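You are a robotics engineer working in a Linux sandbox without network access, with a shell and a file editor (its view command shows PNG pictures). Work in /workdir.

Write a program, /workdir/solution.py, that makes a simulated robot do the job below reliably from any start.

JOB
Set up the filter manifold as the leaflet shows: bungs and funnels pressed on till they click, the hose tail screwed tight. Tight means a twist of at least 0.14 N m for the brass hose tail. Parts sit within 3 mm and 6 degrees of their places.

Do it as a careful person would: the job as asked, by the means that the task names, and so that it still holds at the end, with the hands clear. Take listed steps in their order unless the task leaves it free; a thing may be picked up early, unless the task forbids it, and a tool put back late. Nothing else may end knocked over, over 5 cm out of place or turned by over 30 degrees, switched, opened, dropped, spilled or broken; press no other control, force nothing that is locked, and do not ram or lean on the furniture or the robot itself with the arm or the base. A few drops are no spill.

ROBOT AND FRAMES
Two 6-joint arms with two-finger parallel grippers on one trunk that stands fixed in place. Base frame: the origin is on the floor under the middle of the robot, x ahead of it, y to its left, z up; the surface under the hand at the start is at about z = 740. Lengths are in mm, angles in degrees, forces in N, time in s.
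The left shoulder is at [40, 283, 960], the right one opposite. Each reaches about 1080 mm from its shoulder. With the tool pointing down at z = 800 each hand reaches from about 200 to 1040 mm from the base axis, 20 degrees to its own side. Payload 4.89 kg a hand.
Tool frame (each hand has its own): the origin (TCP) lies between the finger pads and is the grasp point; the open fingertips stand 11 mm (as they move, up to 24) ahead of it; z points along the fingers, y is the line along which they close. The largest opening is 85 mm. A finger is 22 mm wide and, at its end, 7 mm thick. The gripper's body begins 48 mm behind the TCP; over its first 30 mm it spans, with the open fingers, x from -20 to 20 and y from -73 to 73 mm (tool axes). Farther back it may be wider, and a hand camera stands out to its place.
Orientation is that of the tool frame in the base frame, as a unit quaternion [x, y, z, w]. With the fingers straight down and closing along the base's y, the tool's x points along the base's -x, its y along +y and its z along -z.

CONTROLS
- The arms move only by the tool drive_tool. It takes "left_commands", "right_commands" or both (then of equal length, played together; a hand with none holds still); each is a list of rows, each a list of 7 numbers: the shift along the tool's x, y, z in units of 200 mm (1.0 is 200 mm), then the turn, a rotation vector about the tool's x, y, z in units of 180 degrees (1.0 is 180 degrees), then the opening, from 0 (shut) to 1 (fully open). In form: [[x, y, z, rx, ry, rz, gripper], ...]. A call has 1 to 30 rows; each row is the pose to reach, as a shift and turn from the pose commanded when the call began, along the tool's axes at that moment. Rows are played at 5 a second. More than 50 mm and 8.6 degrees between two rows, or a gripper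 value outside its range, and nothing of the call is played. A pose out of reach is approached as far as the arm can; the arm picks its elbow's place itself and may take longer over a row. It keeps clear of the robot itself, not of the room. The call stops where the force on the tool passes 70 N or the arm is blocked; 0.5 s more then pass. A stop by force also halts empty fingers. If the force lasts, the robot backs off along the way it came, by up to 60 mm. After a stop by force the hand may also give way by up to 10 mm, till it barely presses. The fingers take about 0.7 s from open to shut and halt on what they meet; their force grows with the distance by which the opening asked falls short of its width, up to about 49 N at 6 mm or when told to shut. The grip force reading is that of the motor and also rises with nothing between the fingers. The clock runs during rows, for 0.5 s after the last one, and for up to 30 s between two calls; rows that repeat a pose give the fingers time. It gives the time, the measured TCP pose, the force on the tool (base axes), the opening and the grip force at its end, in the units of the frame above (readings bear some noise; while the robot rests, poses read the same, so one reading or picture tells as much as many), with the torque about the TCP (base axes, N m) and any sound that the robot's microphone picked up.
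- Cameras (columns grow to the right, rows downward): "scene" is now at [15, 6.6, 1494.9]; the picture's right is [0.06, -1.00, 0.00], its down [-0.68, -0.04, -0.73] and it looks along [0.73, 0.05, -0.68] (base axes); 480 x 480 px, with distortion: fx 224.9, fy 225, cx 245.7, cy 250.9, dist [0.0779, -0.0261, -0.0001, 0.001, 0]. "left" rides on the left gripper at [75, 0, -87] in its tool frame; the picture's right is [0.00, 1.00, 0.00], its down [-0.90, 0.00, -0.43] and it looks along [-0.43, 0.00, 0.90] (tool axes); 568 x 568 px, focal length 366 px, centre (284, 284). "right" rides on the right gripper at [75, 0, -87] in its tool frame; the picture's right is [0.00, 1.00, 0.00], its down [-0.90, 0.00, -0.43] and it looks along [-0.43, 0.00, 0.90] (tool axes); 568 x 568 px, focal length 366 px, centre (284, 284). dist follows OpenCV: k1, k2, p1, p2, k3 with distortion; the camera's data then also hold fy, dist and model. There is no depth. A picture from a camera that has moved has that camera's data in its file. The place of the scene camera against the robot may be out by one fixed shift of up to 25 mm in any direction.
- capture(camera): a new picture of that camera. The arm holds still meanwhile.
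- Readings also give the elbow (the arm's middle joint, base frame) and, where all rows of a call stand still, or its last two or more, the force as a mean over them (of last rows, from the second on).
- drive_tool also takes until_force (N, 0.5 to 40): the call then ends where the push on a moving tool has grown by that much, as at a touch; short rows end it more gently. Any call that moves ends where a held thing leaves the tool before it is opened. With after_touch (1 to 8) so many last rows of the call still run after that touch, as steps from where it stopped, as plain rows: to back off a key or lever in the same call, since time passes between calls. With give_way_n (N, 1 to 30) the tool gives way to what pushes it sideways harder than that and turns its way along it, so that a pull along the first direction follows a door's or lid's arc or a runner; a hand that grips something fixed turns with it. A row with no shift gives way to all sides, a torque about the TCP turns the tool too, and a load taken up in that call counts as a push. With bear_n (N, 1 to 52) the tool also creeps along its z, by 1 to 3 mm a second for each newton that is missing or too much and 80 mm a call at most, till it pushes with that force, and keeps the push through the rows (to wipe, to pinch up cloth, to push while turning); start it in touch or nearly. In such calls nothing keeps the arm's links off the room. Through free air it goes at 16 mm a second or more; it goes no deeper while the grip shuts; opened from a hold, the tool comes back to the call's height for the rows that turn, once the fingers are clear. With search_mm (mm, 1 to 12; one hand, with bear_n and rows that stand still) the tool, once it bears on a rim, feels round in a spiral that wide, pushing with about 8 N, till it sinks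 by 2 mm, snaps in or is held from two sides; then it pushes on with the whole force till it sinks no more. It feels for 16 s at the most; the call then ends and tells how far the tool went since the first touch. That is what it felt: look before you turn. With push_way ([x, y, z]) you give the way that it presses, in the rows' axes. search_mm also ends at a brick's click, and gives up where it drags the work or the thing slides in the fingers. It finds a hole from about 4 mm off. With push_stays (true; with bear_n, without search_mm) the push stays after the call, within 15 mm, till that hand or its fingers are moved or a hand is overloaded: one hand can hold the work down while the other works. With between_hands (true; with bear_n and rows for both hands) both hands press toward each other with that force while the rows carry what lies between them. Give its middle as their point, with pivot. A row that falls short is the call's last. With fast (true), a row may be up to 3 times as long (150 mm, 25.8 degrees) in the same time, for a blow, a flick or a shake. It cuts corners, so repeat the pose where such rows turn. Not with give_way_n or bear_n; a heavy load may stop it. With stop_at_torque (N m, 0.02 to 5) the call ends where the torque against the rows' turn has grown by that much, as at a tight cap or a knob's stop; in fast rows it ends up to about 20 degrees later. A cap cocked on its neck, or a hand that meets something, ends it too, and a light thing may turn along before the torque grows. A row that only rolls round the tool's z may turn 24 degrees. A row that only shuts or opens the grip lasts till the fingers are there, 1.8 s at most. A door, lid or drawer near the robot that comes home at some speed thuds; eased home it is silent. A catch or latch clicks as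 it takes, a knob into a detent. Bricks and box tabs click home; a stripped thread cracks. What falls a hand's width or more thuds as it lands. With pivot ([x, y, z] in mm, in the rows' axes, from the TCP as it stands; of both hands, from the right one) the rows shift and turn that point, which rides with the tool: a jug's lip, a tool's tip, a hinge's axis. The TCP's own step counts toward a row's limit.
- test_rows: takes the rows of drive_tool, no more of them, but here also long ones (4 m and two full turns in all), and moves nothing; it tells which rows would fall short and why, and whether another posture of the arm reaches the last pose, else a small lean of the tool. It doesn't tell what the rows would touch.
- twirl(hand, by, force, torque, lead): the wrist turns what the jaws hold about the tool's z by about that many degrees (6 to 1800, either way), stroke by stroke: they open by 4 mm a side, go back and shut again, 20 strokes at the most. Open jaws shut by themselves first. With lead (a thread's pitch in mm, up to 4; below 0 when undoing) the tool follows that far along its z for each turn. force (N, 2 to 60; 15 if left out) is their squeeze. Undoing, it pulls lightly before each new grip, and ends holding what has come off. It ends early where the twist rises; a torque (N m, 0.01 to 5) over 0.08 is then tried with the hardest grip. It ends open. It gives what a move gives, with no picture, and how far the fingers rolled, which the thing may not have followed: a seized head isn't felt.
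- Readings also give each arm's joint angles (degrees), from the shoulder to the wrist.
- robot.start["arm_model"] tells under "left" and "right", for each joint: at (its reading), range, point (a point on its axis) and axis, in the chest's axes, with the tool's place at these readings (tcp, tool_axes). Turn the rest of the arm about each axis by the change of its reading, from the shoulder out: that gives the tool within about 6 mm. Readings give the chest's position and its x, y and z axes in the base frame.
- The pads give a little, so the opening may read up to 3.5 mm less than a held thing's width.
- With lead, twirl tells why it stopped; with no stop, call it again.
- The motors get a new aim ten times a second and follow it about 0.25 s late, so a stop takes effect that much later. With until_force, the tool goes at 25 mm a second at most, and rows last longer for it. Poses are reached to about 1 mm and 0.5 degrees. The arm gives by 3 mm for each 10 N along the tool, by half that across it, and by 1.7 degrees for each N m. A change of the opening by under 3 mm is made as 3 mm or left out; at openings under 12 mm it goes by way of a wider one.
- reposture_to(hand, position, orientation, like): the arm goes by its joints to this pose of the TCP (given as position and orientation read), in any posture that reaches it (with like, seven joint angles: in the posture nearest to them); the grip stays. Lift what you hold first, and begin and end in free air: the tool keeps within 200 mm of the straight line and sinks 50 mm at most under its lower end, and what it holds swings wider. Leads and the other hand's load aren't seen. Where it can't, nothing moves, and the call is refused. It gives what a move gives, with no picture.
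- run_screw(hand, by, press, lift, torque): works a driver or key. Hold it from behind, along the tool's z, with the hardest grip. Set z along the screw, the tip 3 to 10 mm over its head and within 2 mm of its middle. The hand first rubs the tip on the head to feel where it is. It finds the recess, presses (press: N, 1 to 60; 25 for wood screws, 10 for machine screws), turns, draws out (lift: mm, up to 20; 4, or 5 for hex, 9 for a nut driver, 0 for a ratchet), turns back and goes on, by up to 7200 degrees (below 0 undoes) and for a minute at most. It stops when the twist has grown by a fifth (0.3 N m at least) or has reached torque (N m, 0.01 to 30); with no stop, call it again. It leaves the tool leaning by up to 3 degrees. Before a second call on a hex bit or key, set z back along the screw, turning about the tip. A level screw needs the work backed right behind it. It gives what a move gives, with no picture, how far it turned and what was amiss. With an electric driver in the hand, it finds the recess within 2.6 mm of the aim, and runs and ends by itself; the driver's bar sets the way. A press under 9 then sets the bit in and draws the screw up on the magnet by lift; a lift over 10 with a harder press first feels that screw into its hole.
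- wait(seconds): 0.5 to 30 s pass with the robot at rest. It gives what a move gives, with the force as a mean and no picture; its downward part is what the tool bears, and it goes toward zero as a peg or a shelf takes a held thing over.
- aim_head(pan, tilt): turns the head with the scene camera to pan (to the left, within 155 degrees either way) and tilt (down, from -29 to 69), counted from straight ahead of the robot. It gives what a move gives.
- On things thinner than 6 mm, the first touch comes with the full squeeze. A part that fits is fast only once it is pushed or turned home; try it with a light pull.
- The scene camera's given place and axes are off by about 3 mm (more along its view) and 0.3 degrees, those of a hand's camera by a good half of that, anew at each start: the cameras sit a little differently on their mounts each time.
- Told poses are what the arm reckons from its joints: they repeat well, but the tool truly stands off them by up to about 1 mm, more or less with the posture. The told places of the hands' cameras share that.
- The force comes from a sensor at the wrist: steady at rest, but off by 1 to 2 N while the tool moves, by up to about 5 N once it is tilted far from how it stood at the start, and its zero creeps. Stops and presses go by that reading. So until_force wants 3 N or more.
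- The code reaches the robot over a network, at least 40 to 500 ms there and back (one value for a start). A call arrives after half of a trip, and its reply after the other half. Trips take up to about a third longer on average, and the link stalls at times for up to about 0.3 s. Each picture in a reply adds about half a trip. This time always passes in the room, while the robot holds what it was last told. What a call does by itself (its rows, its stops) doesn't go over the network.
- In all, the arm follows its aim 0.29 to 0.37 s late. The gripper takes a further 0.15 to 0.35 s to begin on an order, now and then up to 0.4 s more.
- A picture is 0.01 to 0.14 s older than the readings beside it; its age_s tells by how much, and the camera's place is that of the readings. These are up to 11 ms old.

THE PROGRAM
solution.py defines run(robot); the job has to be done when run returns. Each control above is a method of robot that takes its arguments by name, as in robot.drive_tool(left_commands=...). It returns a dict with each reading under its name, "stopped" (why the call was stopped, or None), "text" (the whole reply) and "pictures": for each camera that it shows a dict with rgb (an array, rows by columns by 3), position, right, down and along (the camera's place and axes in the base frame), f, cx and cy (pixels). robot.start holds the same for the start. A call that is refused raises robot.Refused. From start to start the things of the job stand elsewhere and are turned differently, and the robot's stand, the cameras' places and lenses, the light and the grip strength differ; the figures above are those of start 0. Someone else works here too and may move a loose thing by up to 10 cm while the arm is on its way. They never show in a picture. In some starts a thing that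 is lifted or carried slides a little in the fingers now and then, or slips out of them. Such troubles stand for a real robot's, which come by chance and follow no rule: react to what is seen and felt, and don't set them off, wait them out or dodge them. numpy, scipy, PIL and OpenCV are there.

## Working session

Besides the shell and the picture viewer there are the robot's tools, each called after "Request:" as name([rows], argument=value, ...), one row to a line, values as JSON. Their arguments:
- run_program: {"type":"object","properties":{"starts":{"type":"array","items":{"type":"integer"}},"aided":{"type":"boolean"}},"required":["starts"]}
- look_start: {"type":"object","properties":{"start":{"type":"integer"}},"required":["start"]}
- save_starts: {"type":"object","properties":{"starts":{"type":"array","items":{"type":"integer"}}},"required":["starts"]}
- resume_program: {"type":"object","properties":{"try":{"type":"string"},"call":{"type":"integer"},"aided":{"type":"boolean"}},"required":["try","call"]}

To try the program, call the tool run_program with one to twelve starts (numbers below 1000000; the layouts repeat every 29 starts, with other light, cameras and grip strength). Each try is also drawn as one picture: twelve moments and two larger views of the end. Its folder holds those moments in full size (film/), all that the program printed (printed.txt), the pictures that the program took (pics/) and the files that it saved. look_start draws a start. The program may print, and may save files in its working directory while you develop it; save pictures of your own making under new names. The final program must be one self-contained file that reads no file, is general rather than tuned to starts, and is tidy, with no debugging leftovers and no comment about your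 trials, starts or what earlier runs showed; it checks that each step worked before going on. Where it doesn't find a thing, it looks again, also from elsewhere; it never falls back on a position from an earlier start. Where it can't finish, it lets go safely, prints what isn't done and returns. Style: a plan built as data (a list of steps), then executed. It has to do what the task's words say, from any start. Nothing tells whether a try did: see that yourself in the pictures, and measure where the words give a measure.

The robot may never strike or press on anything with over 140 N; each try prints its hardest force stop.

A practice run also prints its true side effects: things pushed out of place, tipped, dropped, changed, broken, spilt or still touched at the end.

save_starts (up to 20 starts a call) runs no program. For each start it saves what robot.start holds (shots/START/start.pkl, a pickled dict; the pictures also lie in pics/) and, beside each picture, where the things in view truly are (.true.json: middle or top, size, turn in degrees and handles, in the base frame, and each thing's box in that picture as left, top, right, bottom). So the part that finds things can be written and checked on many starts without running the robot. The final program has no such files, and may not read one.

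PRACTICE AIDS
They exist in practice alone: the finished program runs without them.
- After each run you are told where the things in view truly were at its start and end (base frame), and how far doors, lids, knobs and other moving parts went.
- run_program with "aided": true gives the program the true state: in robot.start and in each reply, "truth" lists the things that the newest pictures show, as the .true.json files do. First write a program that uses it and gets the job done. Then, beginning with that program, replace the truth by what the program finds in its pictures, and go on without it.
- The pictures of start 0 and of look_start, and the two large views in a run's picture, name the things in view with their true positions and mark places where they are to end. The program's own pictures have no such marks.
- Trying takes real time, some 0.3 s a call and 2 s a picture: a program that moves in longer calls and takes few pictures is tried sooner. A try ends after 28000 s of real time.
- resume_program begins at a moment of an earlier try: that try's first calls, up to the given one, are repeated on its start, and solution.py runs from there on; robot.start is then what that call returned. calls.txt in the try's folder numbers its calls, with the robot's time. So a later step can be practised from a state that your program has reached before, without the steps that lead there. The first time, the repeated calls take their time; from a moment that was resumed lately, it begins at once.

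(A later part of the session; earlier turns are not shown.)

Request:
run_program(starts=[124,125,126,127,128,129,130,131,132,133,134,135], aided=false)

```text
start 124: the program ran to its end; ended at 840 s after 398 calls; force stops 0; side effects: none; picture: runs/026_start124/film.png
truly, at the start (base frame, mm): steel manifold middle [750.0, 72.0, 779.0], turned -90.0 degrees; blue filter base middle [559.0, 287.0, 765.0], turned 124.0 degrees; white support disc middle [667.0, 393.0, 776.0], turned -89.0 degrees; funnel lid middle [844.0, -299.0, 753.0], turned 96.0 degrees; blue filter base middle [879.0, 141.0, 765.0], turned 35.0 degrees; white support disc middle [742.0, 394.0, 776.0], turned -89.0 degrees; funnel lid middle [626.0, -209.0, 753.0], turned -117.0 degrees; blue filter base middle [852.0, 520.0, 765.0], turned 163.0 degrees; white support disc middle [817.0, 394.0, 776.0], turned -89.0 degrees; funnel lid middle [894.0, -133.0, 753.0], turned -85.0 degrees; red bung middle [552.0, 367.0, 753.0], turned -148.0 degrees; amber funnel middle [589.0, -302.0, 767.0], turned -80.0 degrees; red bung middle [606.0, 30.0, 753.0], turned 54.0 degrees; amber funnel middle [617.0, -96.0, 767.0], turned -64.0 degrees; red bung middle [567.0, 124.0, 753.0], turned 147.0 degrees; amber funnel middle [763.0, -170.0, 767.0], turned 127.0 degrees
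truly, at the end (base frame, mm): steel manifold middle [749.0, 72.0, 779.0], turned -90.0 degrees; blue filter base middle [748.0, 90.0, 833.0], turned 104.0 degrees; funnel lid middle [749.0, -15.0, 924.0], turned 116.0 degrees; blue filter base middle [749.0, -15.0, 833.0], turned 24.0 degrees; funnel lid middle [748.0, 90.0, 924.0], turned -97.0 degrees; blue filter base middle [747.0, 195.0, 833.0], turned 135.0 degrees; funnel lid middle [748.0, 195.0, 924.0], turned -55.0 degrees; red bung middle [748.0, 195.0, 819.0], turned 153.0 degrees; amber funnel middle [749.0, -15.0, 884.0], turned -160.0 degrees; amber funnel middle [747.0, 195.0, 884.0], turned -9.0 degrees; amber funnel middle [748.0, 90.0, 884.0], turned -150.0 degrees; brass hose tail middle [750.0, -95.0, 808.0], turned 60.0 degrees
The filter manifold is set up.

start 125: the program ran to its end; ended at 903 s after 435 calls; force stops 0; side effects: none; picture: runs/026_start125/film.png
truly, at the start (base frame, mm): steel manifold middle [744.0, 70.0, 779.0], turned -92.0 degrees; blue filter base middle [870.0, 146.0, 765.0], turned 29.0 degrees; white support disc middle [657.0, 405.0, 776.0], turned -87.0 degrees; funnel lid middle [560.0, -71.0, 753.0], turned -15.0 degrees; blue filter base middle [915.0, 444.0, 765.0], turned 14.0 degrees; white support disc middle [732.0, 408.0, 776.0], turned -87.0 degrees; funnel lid middle [759.0, -190.0, 753.0], turned -6.0 degrees; blue filter base middle [555.0, 200.0, 765.0], turned -154.0 degrees; white support disc middle [807.0, 412.0, 776.0], turned -87.0 degrees; funnel lid middle [855.0, -277.0, 753.0], turned 59.0 degrees; red bung middle [580.0, 309.0, 753.0], turned -175.0 degrees; amber funnel middle [619.0, -198.0,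 767.0], turned -28.0 degrees; red bung middle [609.0, 122.0, 753.0], turned -138.0 degrees; amber funnel middle [872.0, 48.0, 767.0], turned 169.0 degrees; red bung middle [638.0, -31.0, 753.0], turned 109.0 degrees; amber funnel middle [878.0, -104.0, 767.0], turned -102.0 degrees
truly, at the end (base frame, mm): steel manifold middle [744.0, 70.0, 779.0], turned -92.0 degrees; blue filter base middle [741.0, -18.0, 833.0], turned 17.0 degrees; funnel lid middle [750.0, 193.0, 924.0], turned 3.0 degrees; blue filter base middle [749.0, 193.0, 833.0], turned -8.0 degrees; funnel lid middle [746.0, 87.0, 924.0], turned 22.0 degrees; blue filter base middle [746.0, 87.0, 833.0], turned -158.0 degrees; funnel lid middle [741.0, -18.0, 924.0], turned 75.0 degrees; red bung middle [749.0, 193.0, 819.0], turned 173.0 degrees; amber funnel middle [741.0, -18.0, 884.0], turned 18.0 degrees; amber funnel middle [749.0, 193.0, 884.0], turned 141.0 degrees; amber funnel middle [746.0, 87.0, 884.0], turned -65.0 degrees; brass hose tail middle [738.0, -97.0, 808.0], turned 58.0 degrees
Taking up the funnel anew: the funnel cannot be set down as planned.
Taking up the funnel anew: the part has left the fingers.
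The filter manifold is set up.

start 126: the program ran to its end; ended at 941 s after 420 calls; force stops 0; side effects: none; picture: runs/026_start126/film.png
truly, at the start (base frame, mm): steel manifold middle [888.0, 85.0, 779.0], turned -91.0 degrees; blue filter base middle [838.0, 500.0, 765.0], turned 38.0 degrees; white support disc middle [715.0, 395.0, 776.0], turned -90.0 degrees; funnel lid middle [695.0, -290.0, 753.0], turned -12.0 degrees; blue filter base middle [599.0, 112.0, 765.0], turned -158.0 degrees; white support disc middle [790.0, 395.0, 776.0], turned -90.0 degrees; funnel lid middle [604.0, -258.0, 753.0], turned -15.0 degrees; blue filter base middle [618.0, 347.0, 765.0], turned -118.0 degrees; white support disc middle [865.0, 395.0, 776.0], turned -90.0 degrees; funnel lid middle [947.0, -272.0, 753.0], turned 168.0 degrees; red bung middle [657.0, 28.0, 753.0], turned -50.0 degrees; amber funnel middle [772.0, -93.0, 767.0], turned 63.0 degrees; red bung middle [599.0, -20.0, 753.0], turned 180.0 degrees; amber funnel middle [666.0, -101.0, 767.0], turned -169.0 degrees; red bung middle [719.0, 179.0, 753.0], turned 120.0 degrees; amber funnel middle [693.0, -197.0, 767.0], turned -10.0 degrees
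truly, at the end (base frame, mm): steel manifold middle [888.0, 85.0, 779.0], turned -91.0 degrees; funnel lid middle [887.0, -2.0, 924.0], turned 17.0 degrees; blue filter base middle [887.0, -2.0, 833.0], turned -166.0 degrees; funnel lid middle [889.0, 209.0, 924.0], turned 25.0 degrees; blue filter base middle [888.0, 103.0, 833.0], turned -138.0 degrees; funnel lid middle [888.0, 104.0, 924.0], turned -163.0 degrees; amber funnel middle [889.0, 208.0, 884.0], turned -122.0 degrees; amber funnel middle [888.0, 103.0, 884.0], turned 169.0 degrees; amber funnel middle [887.0, -2.0, 884.0], turned -38.0 degrees; brass hose tail middle [886.0, -82.0, 808.0], turned 59.0 degrees
The filter manifold is set up.

start 127: the program ran to its end; ended at 777 s after 388 calls; force stops 0; side effects: none; picture: runs/026_start127/film.png
truly, at the start (base frame, mm): steel manifold middle [700.0, 122.0, 779.0], turned -90.0 degrees; blue filter base middle [511.0, 391.0, 765.0], turned -93.0 degrees; white support disc middle [601.0, 445.0, 776.0], turned -89.0 degrees; funnel lid middle [636.0, -293.0, 753.0], turned 166.0 degrees; blue filter base middle [534.0, 236.0, 765.0], turned -29.0 degrees; white support disc middle [676.0, 446.0, 776.0], turned -89.0 degrees; funnel lid middle [685.0, -150.0, 753.0], turned -97.0 degrees; blue filter base middle [666.0, 537.0, 765.0], turned 162.0 degrees; white support disc middle [751.0, 447.0, 776.0], turned -89.0 degrees; funnel lid middle [838.0, 61.0, 753.0], turned -73.0 degrees; red bung middle [529.0, 152.0, 753.0], turned -158.0 degrees; amber funnel middle [840.0, -113.0, 767.0], turned 40.0 degrees; red bung middle [500.0, 542.0, 753.0], turned 22.0 degrees; amber funnel middle [595.0, -184.0,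 767.0], turned -10.0 degrees; red bung middle [589.0, 29.0, 753.0], turned 81.0 degrees; amber funnel middle [783.0, -259.0, 767.0], turned 27.0 degrees
truly, at the end (base frame, mm): steel manifold middle [700.0, 122.0, 779.0], turned -90.0 degrees; blue filter base middle [700.0, 140.0, 833.0], turned -115.0 degrees; funnel lid middle [700.0, 35.0, 924.0], turned -164.0 degrees; blue filter base middle [699.0, 35.0, 833.0], turned -38.0 degrees; funnel lid middle [700.0, 140.0, 924.0], turned -76.0 degrees; blue filter base middle [700.0, 245.0, 833.0], turned 142.0 degrees; funnel lid middle [700.0, 245.0, 924.0], turned -53.0 degrees; red bung middle [700.0, 140.0, 819.0], turned -118.0 degrees; amber funnel middle [700.0, 245.0, 884.0], turned -10.0 degrees; red bung middle [700.0, 245.0, 819.0], turned -12.0 degrees; amber funnel middle [700.0, 140.0, 884.0], turned -20.0 degrees; amber funnel middle [699.0, 35.0, 884.0], turned -20.0 degrees; brass hose tail middle [700.0, -45.0, 808.0], turned 60.0 degrees
The filter manifold is set up.

start 128: the program ran to its end; ended at 829 s after 405 calls; force stops 0; side effects: none; picture: runs/026_start128/film.png
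truly, at the start (base frame, mm): steel manifold middle [779.0, 14.0, 779.0], turned 90.0 degrees; blue filter base middle [1037.0, 293.0, 765.0], turned -106.0 degrees; white support disc middle [715.0, 345.0, 776.0], turned -90.0 degrees; funnel lid middle [662.0, -344.0, 753.0], turned 97.0 degrees; blue filter base middle [686.0, 459.0, 765.0], turned 27.0 degrees; white support disc middle [790.0, 345.0, 776.0], turned -90.0 degrees; funnel lid middle [914.0, -120.0, 753.0], turned 3.0 degrees; blue filter base middle [946.0, 162.0, 765.0], turned -83.0 degrees; white support disc middle [865.0, 345.0, 776.0], turned -90.0 degrees; funnel lid middle [837.0, -238.0, 753.0], turned 13.0 degrees; red bung middle [652.0, 161.0, 753.0], turned -13.0 degrees; amber funnel middle [613.0, -196.0, 767.0], turned 147.0 degrees; red bung middle [600.0, 288.0, 753.0], turned 83.0 degrees; amber funnel middle [999.0, -321.0, 767.0], turned -133.0 degrees; red bung middle [585.0, 189.0, 753.0], turned -41.0 degrees; amber funnel middle [820.0, -348.0, 767.0], turned 167.0 degrees
truly, at the end (base frame, mm): steel manifold middle [779.0, 14.0, 779.0], turned 90.0 degrees; funnel lid middle [781.0, -109.0, 924.0], turned 118.0 degrees; blue filter base middle [779.0, 101.0, 833.0], turned -2.0 degrees; funnel lid middle [779.0, 101.0, 924.0], turned 3.0 degrees; funnel lid middle [780.0, -4.0, 924.0], turned 34.0 degrees; amber funnel middle [780.0, -109.0, 884.0], turned -169.0 degrees; red bung middle [779.0, 102.0, 819.0], turned 72.0 degrees; amber funnel middle [780.0, -3.0, 884.0], turned -144.0 degrees; amber funnel middle [779.0, 101.0, 884.0], turned -127.0 degrees; brass hose tail middle [778.0, 182.0, 808.0], turned 61.0 degrees
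The filter manifold is set up.

start 129: the program ran to its end; ended at 1056 s after 446 calls; force stops 0; side effects: none; picture: runs/026_start129/film.png
truly, at the start (base frame, mm): steel manifold middle [850.0, 172.0, 779.0], turned -90.0 degrees; blue filter base middle [648.0, 253.0, 765.0], turned 86.0 degrees; white support disc middle [775.0, 491.0, 776.0], turned -88.0 degrees; funnel lid middle [828.0, -254.0, 753.0], turned 162.0 degrees; white support disc middle [850.0, 493.0, 776.0], turned -88.0 degrees; funnel lid middle [955.0, 22.0, 753.0], turned -93.0 degrees; blue filter base middle [697.0, 604.0, 765.0], turned 50.0 degrees; white support disc middle [925.0, 495.0, 776.0], turned -88.0 degrees; funnel lid middle [662.0, -271.0, 753.0], turned -180.0 degrees; red bung middle [719.0, 177.0, 753.0], turned 55.0 degrees; amber funnel middle [706.0, -111.0, 767.0], turned -140.0 degrees; red bung middle [735.0, 320.0, 753.0], turned -86.0 degrees; amber funnel middle [713.0, 46.0, 767.0], turned 155.0 degrees; red bung middle [950.0, 195.0, 753.0], turned 99.0 degrees; amber funnel middle [913.0, -90.0, 767.0], turned -152.0 degrees; brass hose tail middle [796.0, -122.0, 751.0], turned 36.0 degrees
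truly, at the end (base frame, mm): steel manifold middle [850.0, 172.0, 779.0], turned -90.0 degrees; blue filter base middle [850.0, 85.0, 833.0], turned 76.0 degrees; funnel lid middle [850.0, 190.0, 924.0], turned -169.0 degrees; blue filter base middle [849.0, 190.0, 833.0], turned 97.0 degrees; funnel lid middle [850.0, 295.0, 924.0], turned -32.0 degrees; funnel lid middle [850.0, 86.0, 924.0], turned -150.0 degrees; red bung middle [850.0, 85.0, 819.0], turned 56.0 degrees; amber funnel middle [850.0, 85.0, 884.0], turned 160.0 degrees; amber funnel middle [850.0, 295.0, 884.0], turned -159.0 degrees; red bung middle [850.0, 190.0, 819.0], turned 97.0 degrees; amber funnel middle [849.0, 190.0, 884.0], turned 180.0 degrees; brass hose tail middle [850.0, 5.0, 808.0], turned 60.0 degrees
Taking up the funnel anew: the funnel has not clicked.
The filter manifold is set up.

start 130: the program ran to its end; ended at 1690 s after 791 calls; force stops 0; side effects: none; picture: runs/026_start130/film.png
truly, at the start (base frame, mm): steel manifold middle [871.0, 28.0, 779.0], turned -92.0 degrees; blue filter base middle [670.0, 303.0, 765.0], turned 54.0 degrees; white support disc middle [770.0, 341.0, 776.0], turned -93.0 degrees; funnel lid middle [818.0, -363.0, 753.0], turned -135.0 degrees; blue filter base middle [665.0, 201.0, 765.0], turned -18.0 degrees; white support disc middle [845.0, 338.0, 776.0], turned -93.0 degrees; funnel lid middle [986.0, -62.0, 753.0], turned -81.0 degrees; white support disc middle [920.0, 335.0, 776.0], turned -93.0 degrees; funnel lid middle [982.0, -370.0, 753.0], turned -59.0 degrees; red bung middle [761.0, 61.0, 753.0], turned -1.0 degrees; amber funnel middle [704.0, -218.0, 767.0], turned 43.0 degrees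; red bung middle [671.0, 82.0, 753.0], turned -149.0 degrees; amber funnel middle [723.0, -342.0, 767.0], turned -68.0 degrees; red bung middle [699.0, -66.0, 753.0], turned -170.0 degrees; amber funnel middle [874.0, -252.0, 767.0], turned -62.0 degrees; brass hose tail middle [788.0, -234.0, 751.0], turned 68.0 degrees
truly, at the end (base frame, mm): steel manifold middle [871.0, 28.0, 779.0], turned -92.0 degrees; funnel lid middle [998.0, -11.0, 753.0], turned 171.0 degrees; blue filter base middle [868.0, -59.0, 833.0], turned -39.0 degrees; funnel lid middle [875.0, 151.0, 924.0], turned -112.0 degrees; blue filter base middle [874.0, 151.0, 833.0], turned 116.0 degrees; funnel lid middle [871.0, 46.0, 924.0], turned -22.0 degrees; amber funnel middle [874.0, 151.0, 884.0], turned 157.0 degrees; red bung middle [875.0, 151.0, 819.0], turned -143.0 degrees; amber funnel middle [868.0, -59.0, 884.0], turned 36.0 degrees; red bung middle [868.0, -59.0, 819.0], turned -173.0 degrees; amber funnel middle [872.0, 46.0, 884.0], turned -41.0 degrees; brass hose tail middle [865.0, -139.0, 808.0], turned 118.0 degrees
Taking up the lid anew: the part has left the fingers.
Taking up the lid anew: no grip brings a lid to its place.
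Taking up the lid anew: no grip brings a lid to its place.
Taking up the lid anew: no grip brings a lid to its place.
Taking up the lid anew: no grip brings a lid to its place.
Taking up the lid anew: no grip brings a lid to its place.
Taking up the lid anew: no grip brings a lid to its place.
Taking up the lid anew: no grip brings a lid to its place.
Taking up the lid anew: no grip brings a lid to its place.
Taking up the lid anew: no grip brings a lid to its place.
Stopped: no grip brings a lid to its place. Not done: lid 3, the last look, clearing the hands.

start 131: the program ran to its end; ended at 892 s after 443 calls; force stops 0; side effects: none; picture: runs/026_start131/film.png
truly, at the start (base frame, mm): steel manifold middle [743.0, 68.0, 779.0], turned 99.0 degrees; blue filter base middle [517.0, 350.0, 765.0], turned 43.0 degrees; white support disc middle [615.0, 445.0, 776.0], turned -90.0 degrees; funnel lid middle [679.0, -193.0, 753.0], turned -73.0 degrees; blue filter base middle [541.0, 499.0, 765.0], turned 96.0 degrees; white support disc middle [690.0, 445.0, 776.0], turned -90.0 degrees; funnel lid middle [886.0, -249.0, 753.0], turned 24.0 degrees; blue filter base middle [853.0, 470.0, 765.0], turned 112.0 degrees; white support disc middle [765.0, 445.0, 776.0], turned -90.0 degrees; funnel lid middle [613.0, -312.0, 753.0], turned 147.0 degrees; red bung middle [612.0, 202.0, 753.0], turned 162.0 degrees; amber funnel middle [533.0, 70.0, 767.0], turned 78.0 degrees; red bung middle [531.0, 234.0, 753.0], turned -30.0 degrees; amber funnel middle [780.0, -194.0, 767.0], turned -47.0 degrees; red bung middle [516.0, 154.0, 753.0], turned 146.0 degrees; amber funnel middle [527.0, -69.0, 767.0], turned 94.0 degrees
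truly, at the end (base frame, mm): steel manifold middle [743.0, 68.0, 779.0], turned 99.0 degrees; funnel lid middle [730.0, 154.0, 924.0], turned -54.0 degrees; blue filter base middle [730.0, 154.0, 833.0], turned 67.0 degrees; funnel lid middle [746.0, 51.0, 924.0], turned 52.0 degrees; funnel lid middle [761.0, -53.0, 924.0], turned 166.0 degrees; amber funnel middle [746.0, 51.0, 884.0], turned 158.0 degrees; red bung middle [730.0, 155.0, 819.0], turned -29.0 degrees; amber funnel middle [730.0, 154.0, 884.0], turned 8.0 degrees; amber funnel middle [761.0, -53.0, 884.0], turned 159.0 degrees; brass hose tail middle [718.0, 234.0, 808.0], turned 68.0 degrees
Taking up the support disc anew: the part has left the fingers.
The filter manifold is set up.

start 132: the program ran to its end; ended at 897 s after 439 calls; force stops 0; side effects: none; picture: runs/026_start132/film.png
truly, at the start (base frame, mm): steel manifold middle [785.0, 87.0, 779.0], turned -95.0 degrees; blue filter base middle [621.0, 194.0, 765.0], turned -95.0 degrees; white support disc middle [715.0, 395.0, 776.0], turned -90.0 degrees; funnel lid middle [623.0, -313.0, 753.0], turned 121.0 degrees; blue filter base middle [773.0, 470.0, 765.0], turned -58.0 degrees; white support disc middle [790.0, 395.0, 776.0], turned -90.0 degrees; funnel lid middle [880.0, -323.0, 753.0], turned 179.0 degrees; blue filter base middle [882.0, 514.0, 765.0], turned -87.0 degrees; white support disc middle [865.0, 395.0, 776.0], turned -90.0 degrees; funnel lid middle [972.0, -277.0, 753.0], turned 87.0 degrees; red bung middle [647.0, 27.0, 753.0], turned 31.0 degrees; amber funnel middle [727.0, -162.0, 767.0], turned -178.0 degrees; red bung middle [628.0, 378.0, 753.0], turned 18.0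 degrees; amber funnel middle [818.0, -151.0, 767.0], turned -177.0 degrees; red bung middle [621.0, -116.0, 753.0], turned 28.0 degrees; amber funnel middle [912.0, -91.0, 767.0], turned -79.0 degrees
truly, at the end (base frame, mm): steel manifold middle [785.0, 87.0, 779.0], turned -95.0 degrees; blue filter base middle [777.0, 0.0, 833.0], turned -111.0 degrees; funnel lid middle [777.0, 0.0, 924.0], turned 146.0 degrees; blue filter base middle [786.0, 104.0, 833.0], turned -133.0 degrees; funnel lid middle [786.0, 105.0, 924.0], turned -146.0 degrees; blue filter base middle [796.0, 209.0, 833.0], turned -110.0 degrees; funnel lid middle [796.0, 210.0, 924.0], turned 132.0 degrees; red bung middle [786.0, 104.0, 819.0], turned 35.0 degrees; amber funnel middle [777.0, 0.0, 884.0], turned 173.0 degrees; red bung middle [795.0, 209.0, 819.0], turned 2.0 degrees; amber funnel middle [786.0, 104.0, 884.0], turned -167.0 degrees; red bung middle [777.0, -1.0, 819.0], turned 33.0 degrees; amber funnel middle [796.0, 209.0, 884.0], turned 65.0 degrees; brass hose tail middle [770.0, -80.0, 808.0], turned 115.0 degrees
Taking up the hose tail anew: the hose tail is not between the fingers.
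Taking up the hose tail anew: the part has left the fingers.
The filter manifold is set up.

start 133: the program ran to its end; ended at 888 s after 418 calls; force stops 0; side effects: none; picture: runs/026_start133/film.png
truly, at the start (base frame, mm): steel manifold middle [750.0, 81.0, 779.0], turned -95.0 degrees; blue filter base middle [939.0, 462.0, 765.0], turned -115.0 degrees; white support disc middle [665.0, 395.0, 776.0], turned -90.0 degrees; funnel lid middle [622.0, -283.0, 753.0], turned 82.0 degrees; blue filter base middle [574.0, 45.0, 765.0], turned 25.0 degrees; white support disc middle [740.0, 395.0, 776.0], turned -90.0 degrees; funnel lid middle [568.0, -44.0, 753.0], turned -22.0 degrees; blue filter base middle [567.0, 462.0, 765.0], turned -157.0 degrees; white support disc middle [815.0, 395.0, 776.0], turned -90.0 degrees; funnel lid middle [891.0, -49.0, 753.0], turned 179.0 degrees; red bung middle [900.0, 142.0, 753.0], turned -176.0 degrees; amber funnel middle [561.0, -184.0, 767.0], turned -104.0 degrees; red bung middle [559.0, 169.0, 753.0], turned -17.0 degrees; amber funnel middle [659.0, -181.0, 767.0], turned -70.0 degrees; red bung middle [748.0, -182.0, 753.0], turned 5.0 degrees; amber funnel middle [908.0, -326.0, 767.0], turned 84.0 degrees
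truly, at the end (base frame, mm): steel manifold middle [750.0, 81.0, 779.0], turned -95.0 degrees; blue filter base middle [760.0, 203.0, 833.0], turned -129.0 degrees; funnel lid middle [742.0, -6.0, 924.0], turned 107.0 degrees; blue filter base middle [742.0, -6.0, 833.0], turned 20.0 degrees; funnel lid middle [751.0, 98.0, 924.0], turned -6.0 degrees; blue filter base middle [751.0, 98.0, 833.0], turned 169.0 degrees; funnel lid middle [760.0, 203.0, 924.0], turned -156.0 degrees; red bung middle [760.0, 203.0, 819.0], turned -171.0 degrees; amber funnel middle [751.0, 98.0, 884.0], turned -152.0 degrees; amber funnel middle [760.0, 203.0, 884.0], turned 5.0 degrees; amber funnel middle [742.0, -6.0, 884.0], turned -155.0 degrees; brass hose tail middle [735.0, -86.0, 808.0], turned 175.0 degrees
Taking up the funnel anew: the funnel is not where it was.
The filter manifold is set up.

start 134: the program ran to its end; ended at 1094 s after 471 calls; force stops 0; side effects: none; picture: runs/026_start134/film.png
truly, at the start (base frame, mm): steel manifold middle [808.0, 137.0, 779.0], turned -106.0 degrees; blue filter base middle [556.0, 449.0, 765.0], turned 153.0 degrees; white support disc middle [665.0, 495.0, 776.0], turned -90.0 degrees; funnel lid middle [731.0, -147.0, 753.0], turned -49.0 degrees; blue filter base middle [556.0, 177.0, 765.0], turned -122.0 degrees; white support disc middle [740.0, 495.0, 776.0], turned -90.0 degrees; funnel lid middle [639.0, -24.0, 753.0], turned -107.0 degrees; blue filter base middle [963.0, 485.0, 765.0], turned 95.0 degrees; white support disc middle [815.0, 495.0, 776.0], turned -90.0 degrees; funnel lid middle [637.0, -226.0, 753.0], turned -80.0 degrees; red bung middle [583.0, 282.0, 753.0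], turned -155.0 degrees; amber funnel middle [621.0, 94.0, 767.0], turned 175.0 degrees; red bung middle [651.0, 270.0, 753.0], turned -150.0 degrees; amber funnel middle [573.0, -139.0, 767.0], turned -174.0 degrees; red bung middle [635.0, 203.0, 753.0], turned -46.0 degrees; amber funnel middle [880.0, -239.0, 767.0], turned -174.0 degrees
truly, at the end (base frame, mm): steel manifold middle [808.0, 137.0, 779.0], turned -106.0 degrees; blue filter base middle [812.0, 154.0, 833.0], turned 127.0 degrees; funnel lid middle [812.0, 154.0, 924.0], turned -25.0 degrees; blue filter base middle [784.0, 53.0, 833.0], turned -127.0 degrees; funnel lid middle [842.0, 255.0, 924.0], turned -83.0 degrees; funnel lid middle [784.0, 53.0, 924.0], turned -56.0 degrees; red bung middle [812.0, 154.0, 819.0], turned -161.0 degrees; amber funnel middle [812.0, 154.0, 884.0], turned -156.0 degrees; amber funnel middle [784.0, 53.0, 884.0], turned 154.0 degrees; red bung middle [784.0, 53.0, 819.0], turned -52.0 degrees; amber funnel middle [841.0, 255.0, 884.0], turned -35.0 degrees; brass hose tail middle [762.0, -24.0, 808.0], turned 165.0 degrees
Taking up the hose tail anew: the hose tail is not between the fingers.
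The filter manifold is set up.

start 135: the program ran to its end; ended at 773 s after 401 calls; force stops 0; side effects: none; picture: runs/026_start135/film.png
truly, at the start (base frame, mm): steel manifold middle [674.0, 171.0, 779.0], turned -100.0 degrees; blue filter base middle [810.0, 333.0, 765.0], turned 82.0 degrees; white support disc middle [615.0, 495.0, 776.0], turned -90.0 degrees; funnel lid middle [662.0, -76.0, 753.0], turned 26.0 degrees; blue filter base middle [818.0, 208.0, 765.0], turned -25.0 degrees; white support disc middle [690.0, 495.0, 776.0], turned -90.0 degrees; funnel lid middle [657.0, -264.0, 753.0], turned 77.0 degrees; blue filter base middle [776.0, 597.0, 765.0], turned -105.0 degrees; white support disc middle [765.0, 495.0, 776.0], turned -90.0 degrees; funnel lid middle [553.0, -166.0, 753.0], turned 172.0 degrees; red bung middle [534.0, 346.0, 753.0], turned 125.0 degrees; amber funnel middle [505.0, -43.0, 767.0], turned -142.0 degrees; red bung middle [850.0, 464.0, 753.0], turned -101.0 degrees; amber funnel middle [822.0, -20.0, 767.0], turned 176.0 degrees; red bung middle [833.0, 98.0, 753.0], turned 113.0 degrees; amber funnel middle [528.0, 62.0, 767.0], turned -164.0 degrees
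truly, at the end (base frame, mm): steel manifold middle [674.0, 171.0, 779.0], turned -100.0 degrees; funnel lid middle [694.0, 292.0, 924.0], turned 56.0 degrees; blue filter base middle [659.0, 85.0, 833.0], turned -34.0 degrees; funnel lid middle [659.0, 85.0, 924.0], turned 108.0 degrees; funnel lid middle [676.0, 189.0, 924.0], turned -157.0 degrees; amber funnel middle [676.0, 188.0, 884.0], turned 180.0 degrees; amber funnel middle [659.0, 85.0, 884.0], turned 162.0 degrees; red bung middle [659.0, 85.0, 819.0], turned 105.0 degrees; amber funnel middle [694.0, 292.0, 884.0], turned -128.0 degrees; brass hose tail middle [646.0, 6.0, 808.0], turned 50.0 degrees
Taking up the bung anew: the bung is not between the fingers.
The filter manifold is set up.
```

```bash
cd /workdir && md5sum solution.py && ls runs/026_start130 runs/026_start130/pics | head -12; ls runs/026_start130/pics/*.png | wc -l; ls runs/026_start130/pics/*.png | sort -V | tail -3; cat $(ls runs/026_start130/pics/*.json | sort -V | tail -1) | head -c 600; echo; cat dev/t28.py; cat dev/ed.py
```

```text
4ba5c06d78c46481de83dd13f5b29a3a  solution.py
runs/026_start130:
calls.txt
film
film.png
pics
printed.txt
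solution.py

runs/026_start130/pics:
000_left.json
000_left.png
000_right.json
281
runs/026_start130/pics/841_right.png
runs/026_start130/pics/843_right.png
runs/026_start130/pics/845_right.png
{"position": [656.9, -20.7, 1167.7], "right": [-0.0018, 1.0, 0.0048], "down": [0.9828, 0.0009, 0.1847], "along": [0.1847, 0.0051, -0.9827], "f": 366.5, "cx": 284.0, "cy": 284.0, "age_s": 0.04}
from lib import *
from t13 import bench
import multiprocessing as mp
def one(run):
    B=bench(run);rng=np.random.default_rng(int(run[-2:]));out=[]
    for kind in KINDS:
        for e in kind.rests:
            if e==90 or (len(sys.argv)>1 and kind.name.split()[-1] not in sys.argv[1:]): continue
            place=kind.places[rng.integers(len(kind.places))];seat=B.seat(kind,place)
            for _ in range(200):
                b=resting(kind.shape,seat.origin+rng.normal(size=3)*110,e,rng.uniform(0,360));pts=b.to_world(np.vstack(b.shape.hulls()))
                if min(o.shape.distance(o.to_own(pts)).min() for o in B.obstacles())>1 and cv2.pointPolygonTest(B.ground,b.middle[:2].tolist(),True)>-20: break
            room=min(o.shape.distance(o.to_own(pts)).min() for o in B.obstacles())
            part=Part(kind,b);s='';t=time.time()
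            for n in range(6):
                B.loose.append(part);leg=next_leg(B,part,seat,'right');B.loose.remove(part)
                if not leg: s+='NONE';break
                s+='%d:%d/%d '%(kind.holds.index(leg.hold),lean_of(leg.pick),lean_of(leg.put))
                if leg.final: break
                g=elevation_of(leg.goal.axis);s+='(%.0f) '%g
                part=Part(kind,leg.goal if min(abs(g-r) for r in kind.rests)<1 else resting(kind.shape,leg.goal.origin,68 if kind is DISC else 90,bearing(leg.goal.axis)))
            out.append((kind.name,e,s+' r%.0f %.0fs'%(room,time.time()-t)))
        for p in kind.places: B.loose.remove(B.parts(kind)[0]);B.fitted.append((kind,p))
    return out
if __name__=='__main__':
    with mp.Pool(2) as P: R=sum(P.map(one,RUNS[:10]),[])
    for key in sorted({r[:2] for r in R}): print(key,[r[2] for r in R if r[:2]==key])
def sub(f,a,b):
    f='/workdir/src/'+[x for x in __import__('os').listdir('/workdir/src') if x.startswith(f)][0]
    s=open(f).read();assert s.count(a)==1,(f,a,s.count(a));open(f,'w').write(s.replace(a,b))
```

View /workdir/runs/026_start130/film.png

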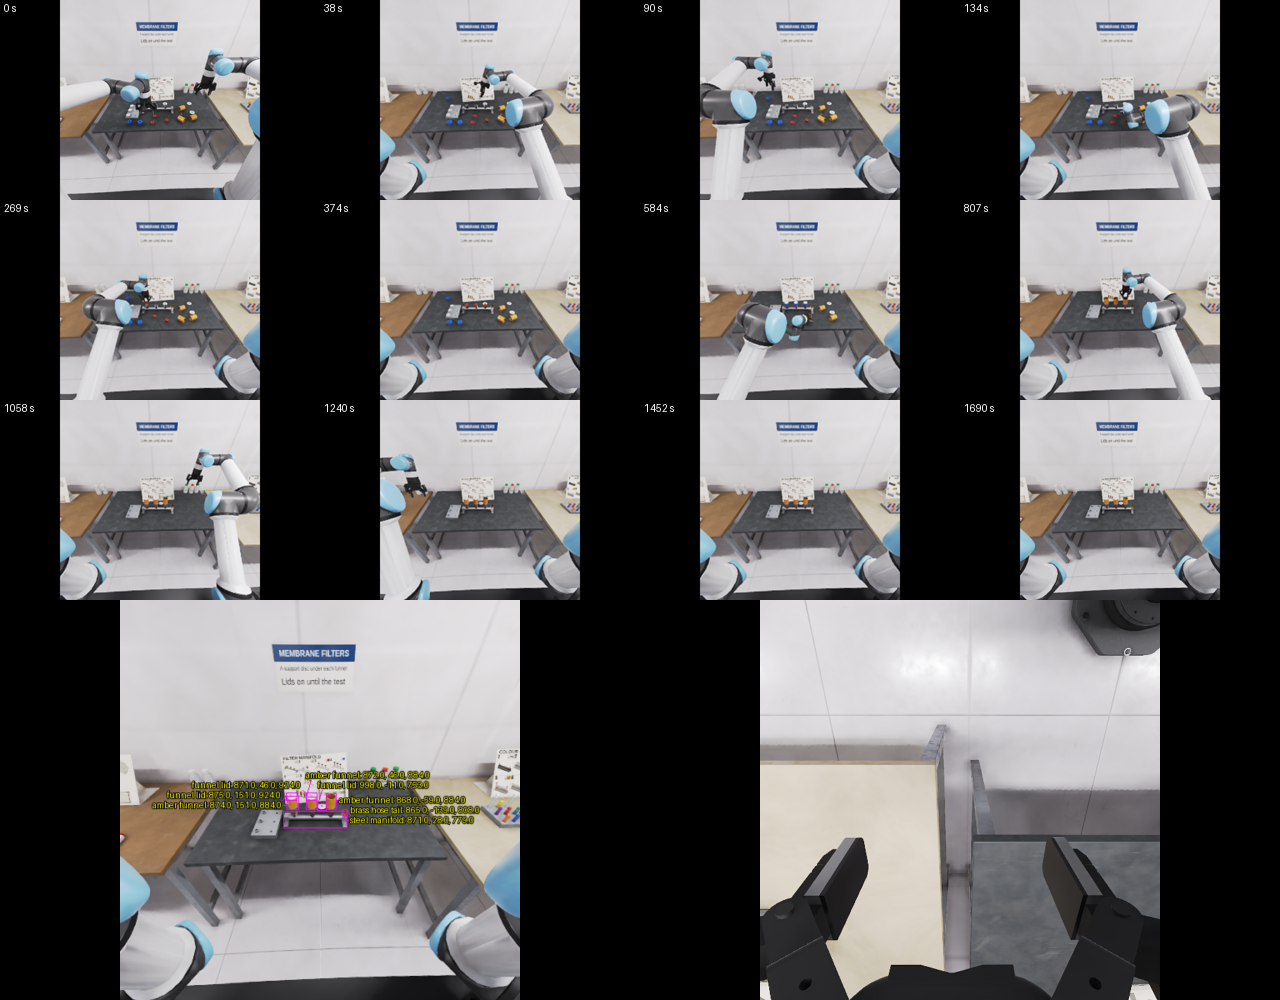

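```bash
cd /workdir && md5sum solution.py && cat runs/026_start130/printed.txt | tail -30 && ls runs/026_start130 && ls runs/026_start130/pics | tail -20 && wc -l src/*
```

```text
4ba5c06d78c46481de83dd13f5b29a3a  solution.py
Taking up the lid anew: the part has left the fingers.
Taking up the lid anew: no grip brings a lid to its place.
Taking up the lid anew: no grip brings a lid to its place.
Taking up the lid anew: no grip brings a lid to its place.
Taking up the lid anew: no grip brings a lid to its place.
Taking up the lid anew: no grip brings a lid to its place.
Taking up the lid anew: no grip brings a lid to its place.
Taking up the lid anew: no grip brings a lid to its place.
Taking up the lid anew: no grip brings a lid to its place.
Taking up the lid anew: no grip brings a lid to its place.
Stopped: no grip brings a lid to its place. Not done: lid 3, the last look, clearing the hands.
calls.txt
film
film.png
pics
printed.txt
solution.py
824_left.json
824_left.png
827_right.json
827_right.png
830_left.json
830_left.png
832_left.json
832_left.png
834_left.json
834_left.png
836_left.json
836_left.png
839_right.json
839_right.png
841_right.json
841_right.png
843_right.json
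843_right.png
845_right.json
845_right.png
  169 src/a_geometry.py
  282 src/b_shapes.py
  204 src/c_vision.py
  292 src/d_finding.py
  171 src/e_bench.py
  262 src/f_planning.py
  161 src/g_arm.py
  457 src/h_job.py
 1998 total
```

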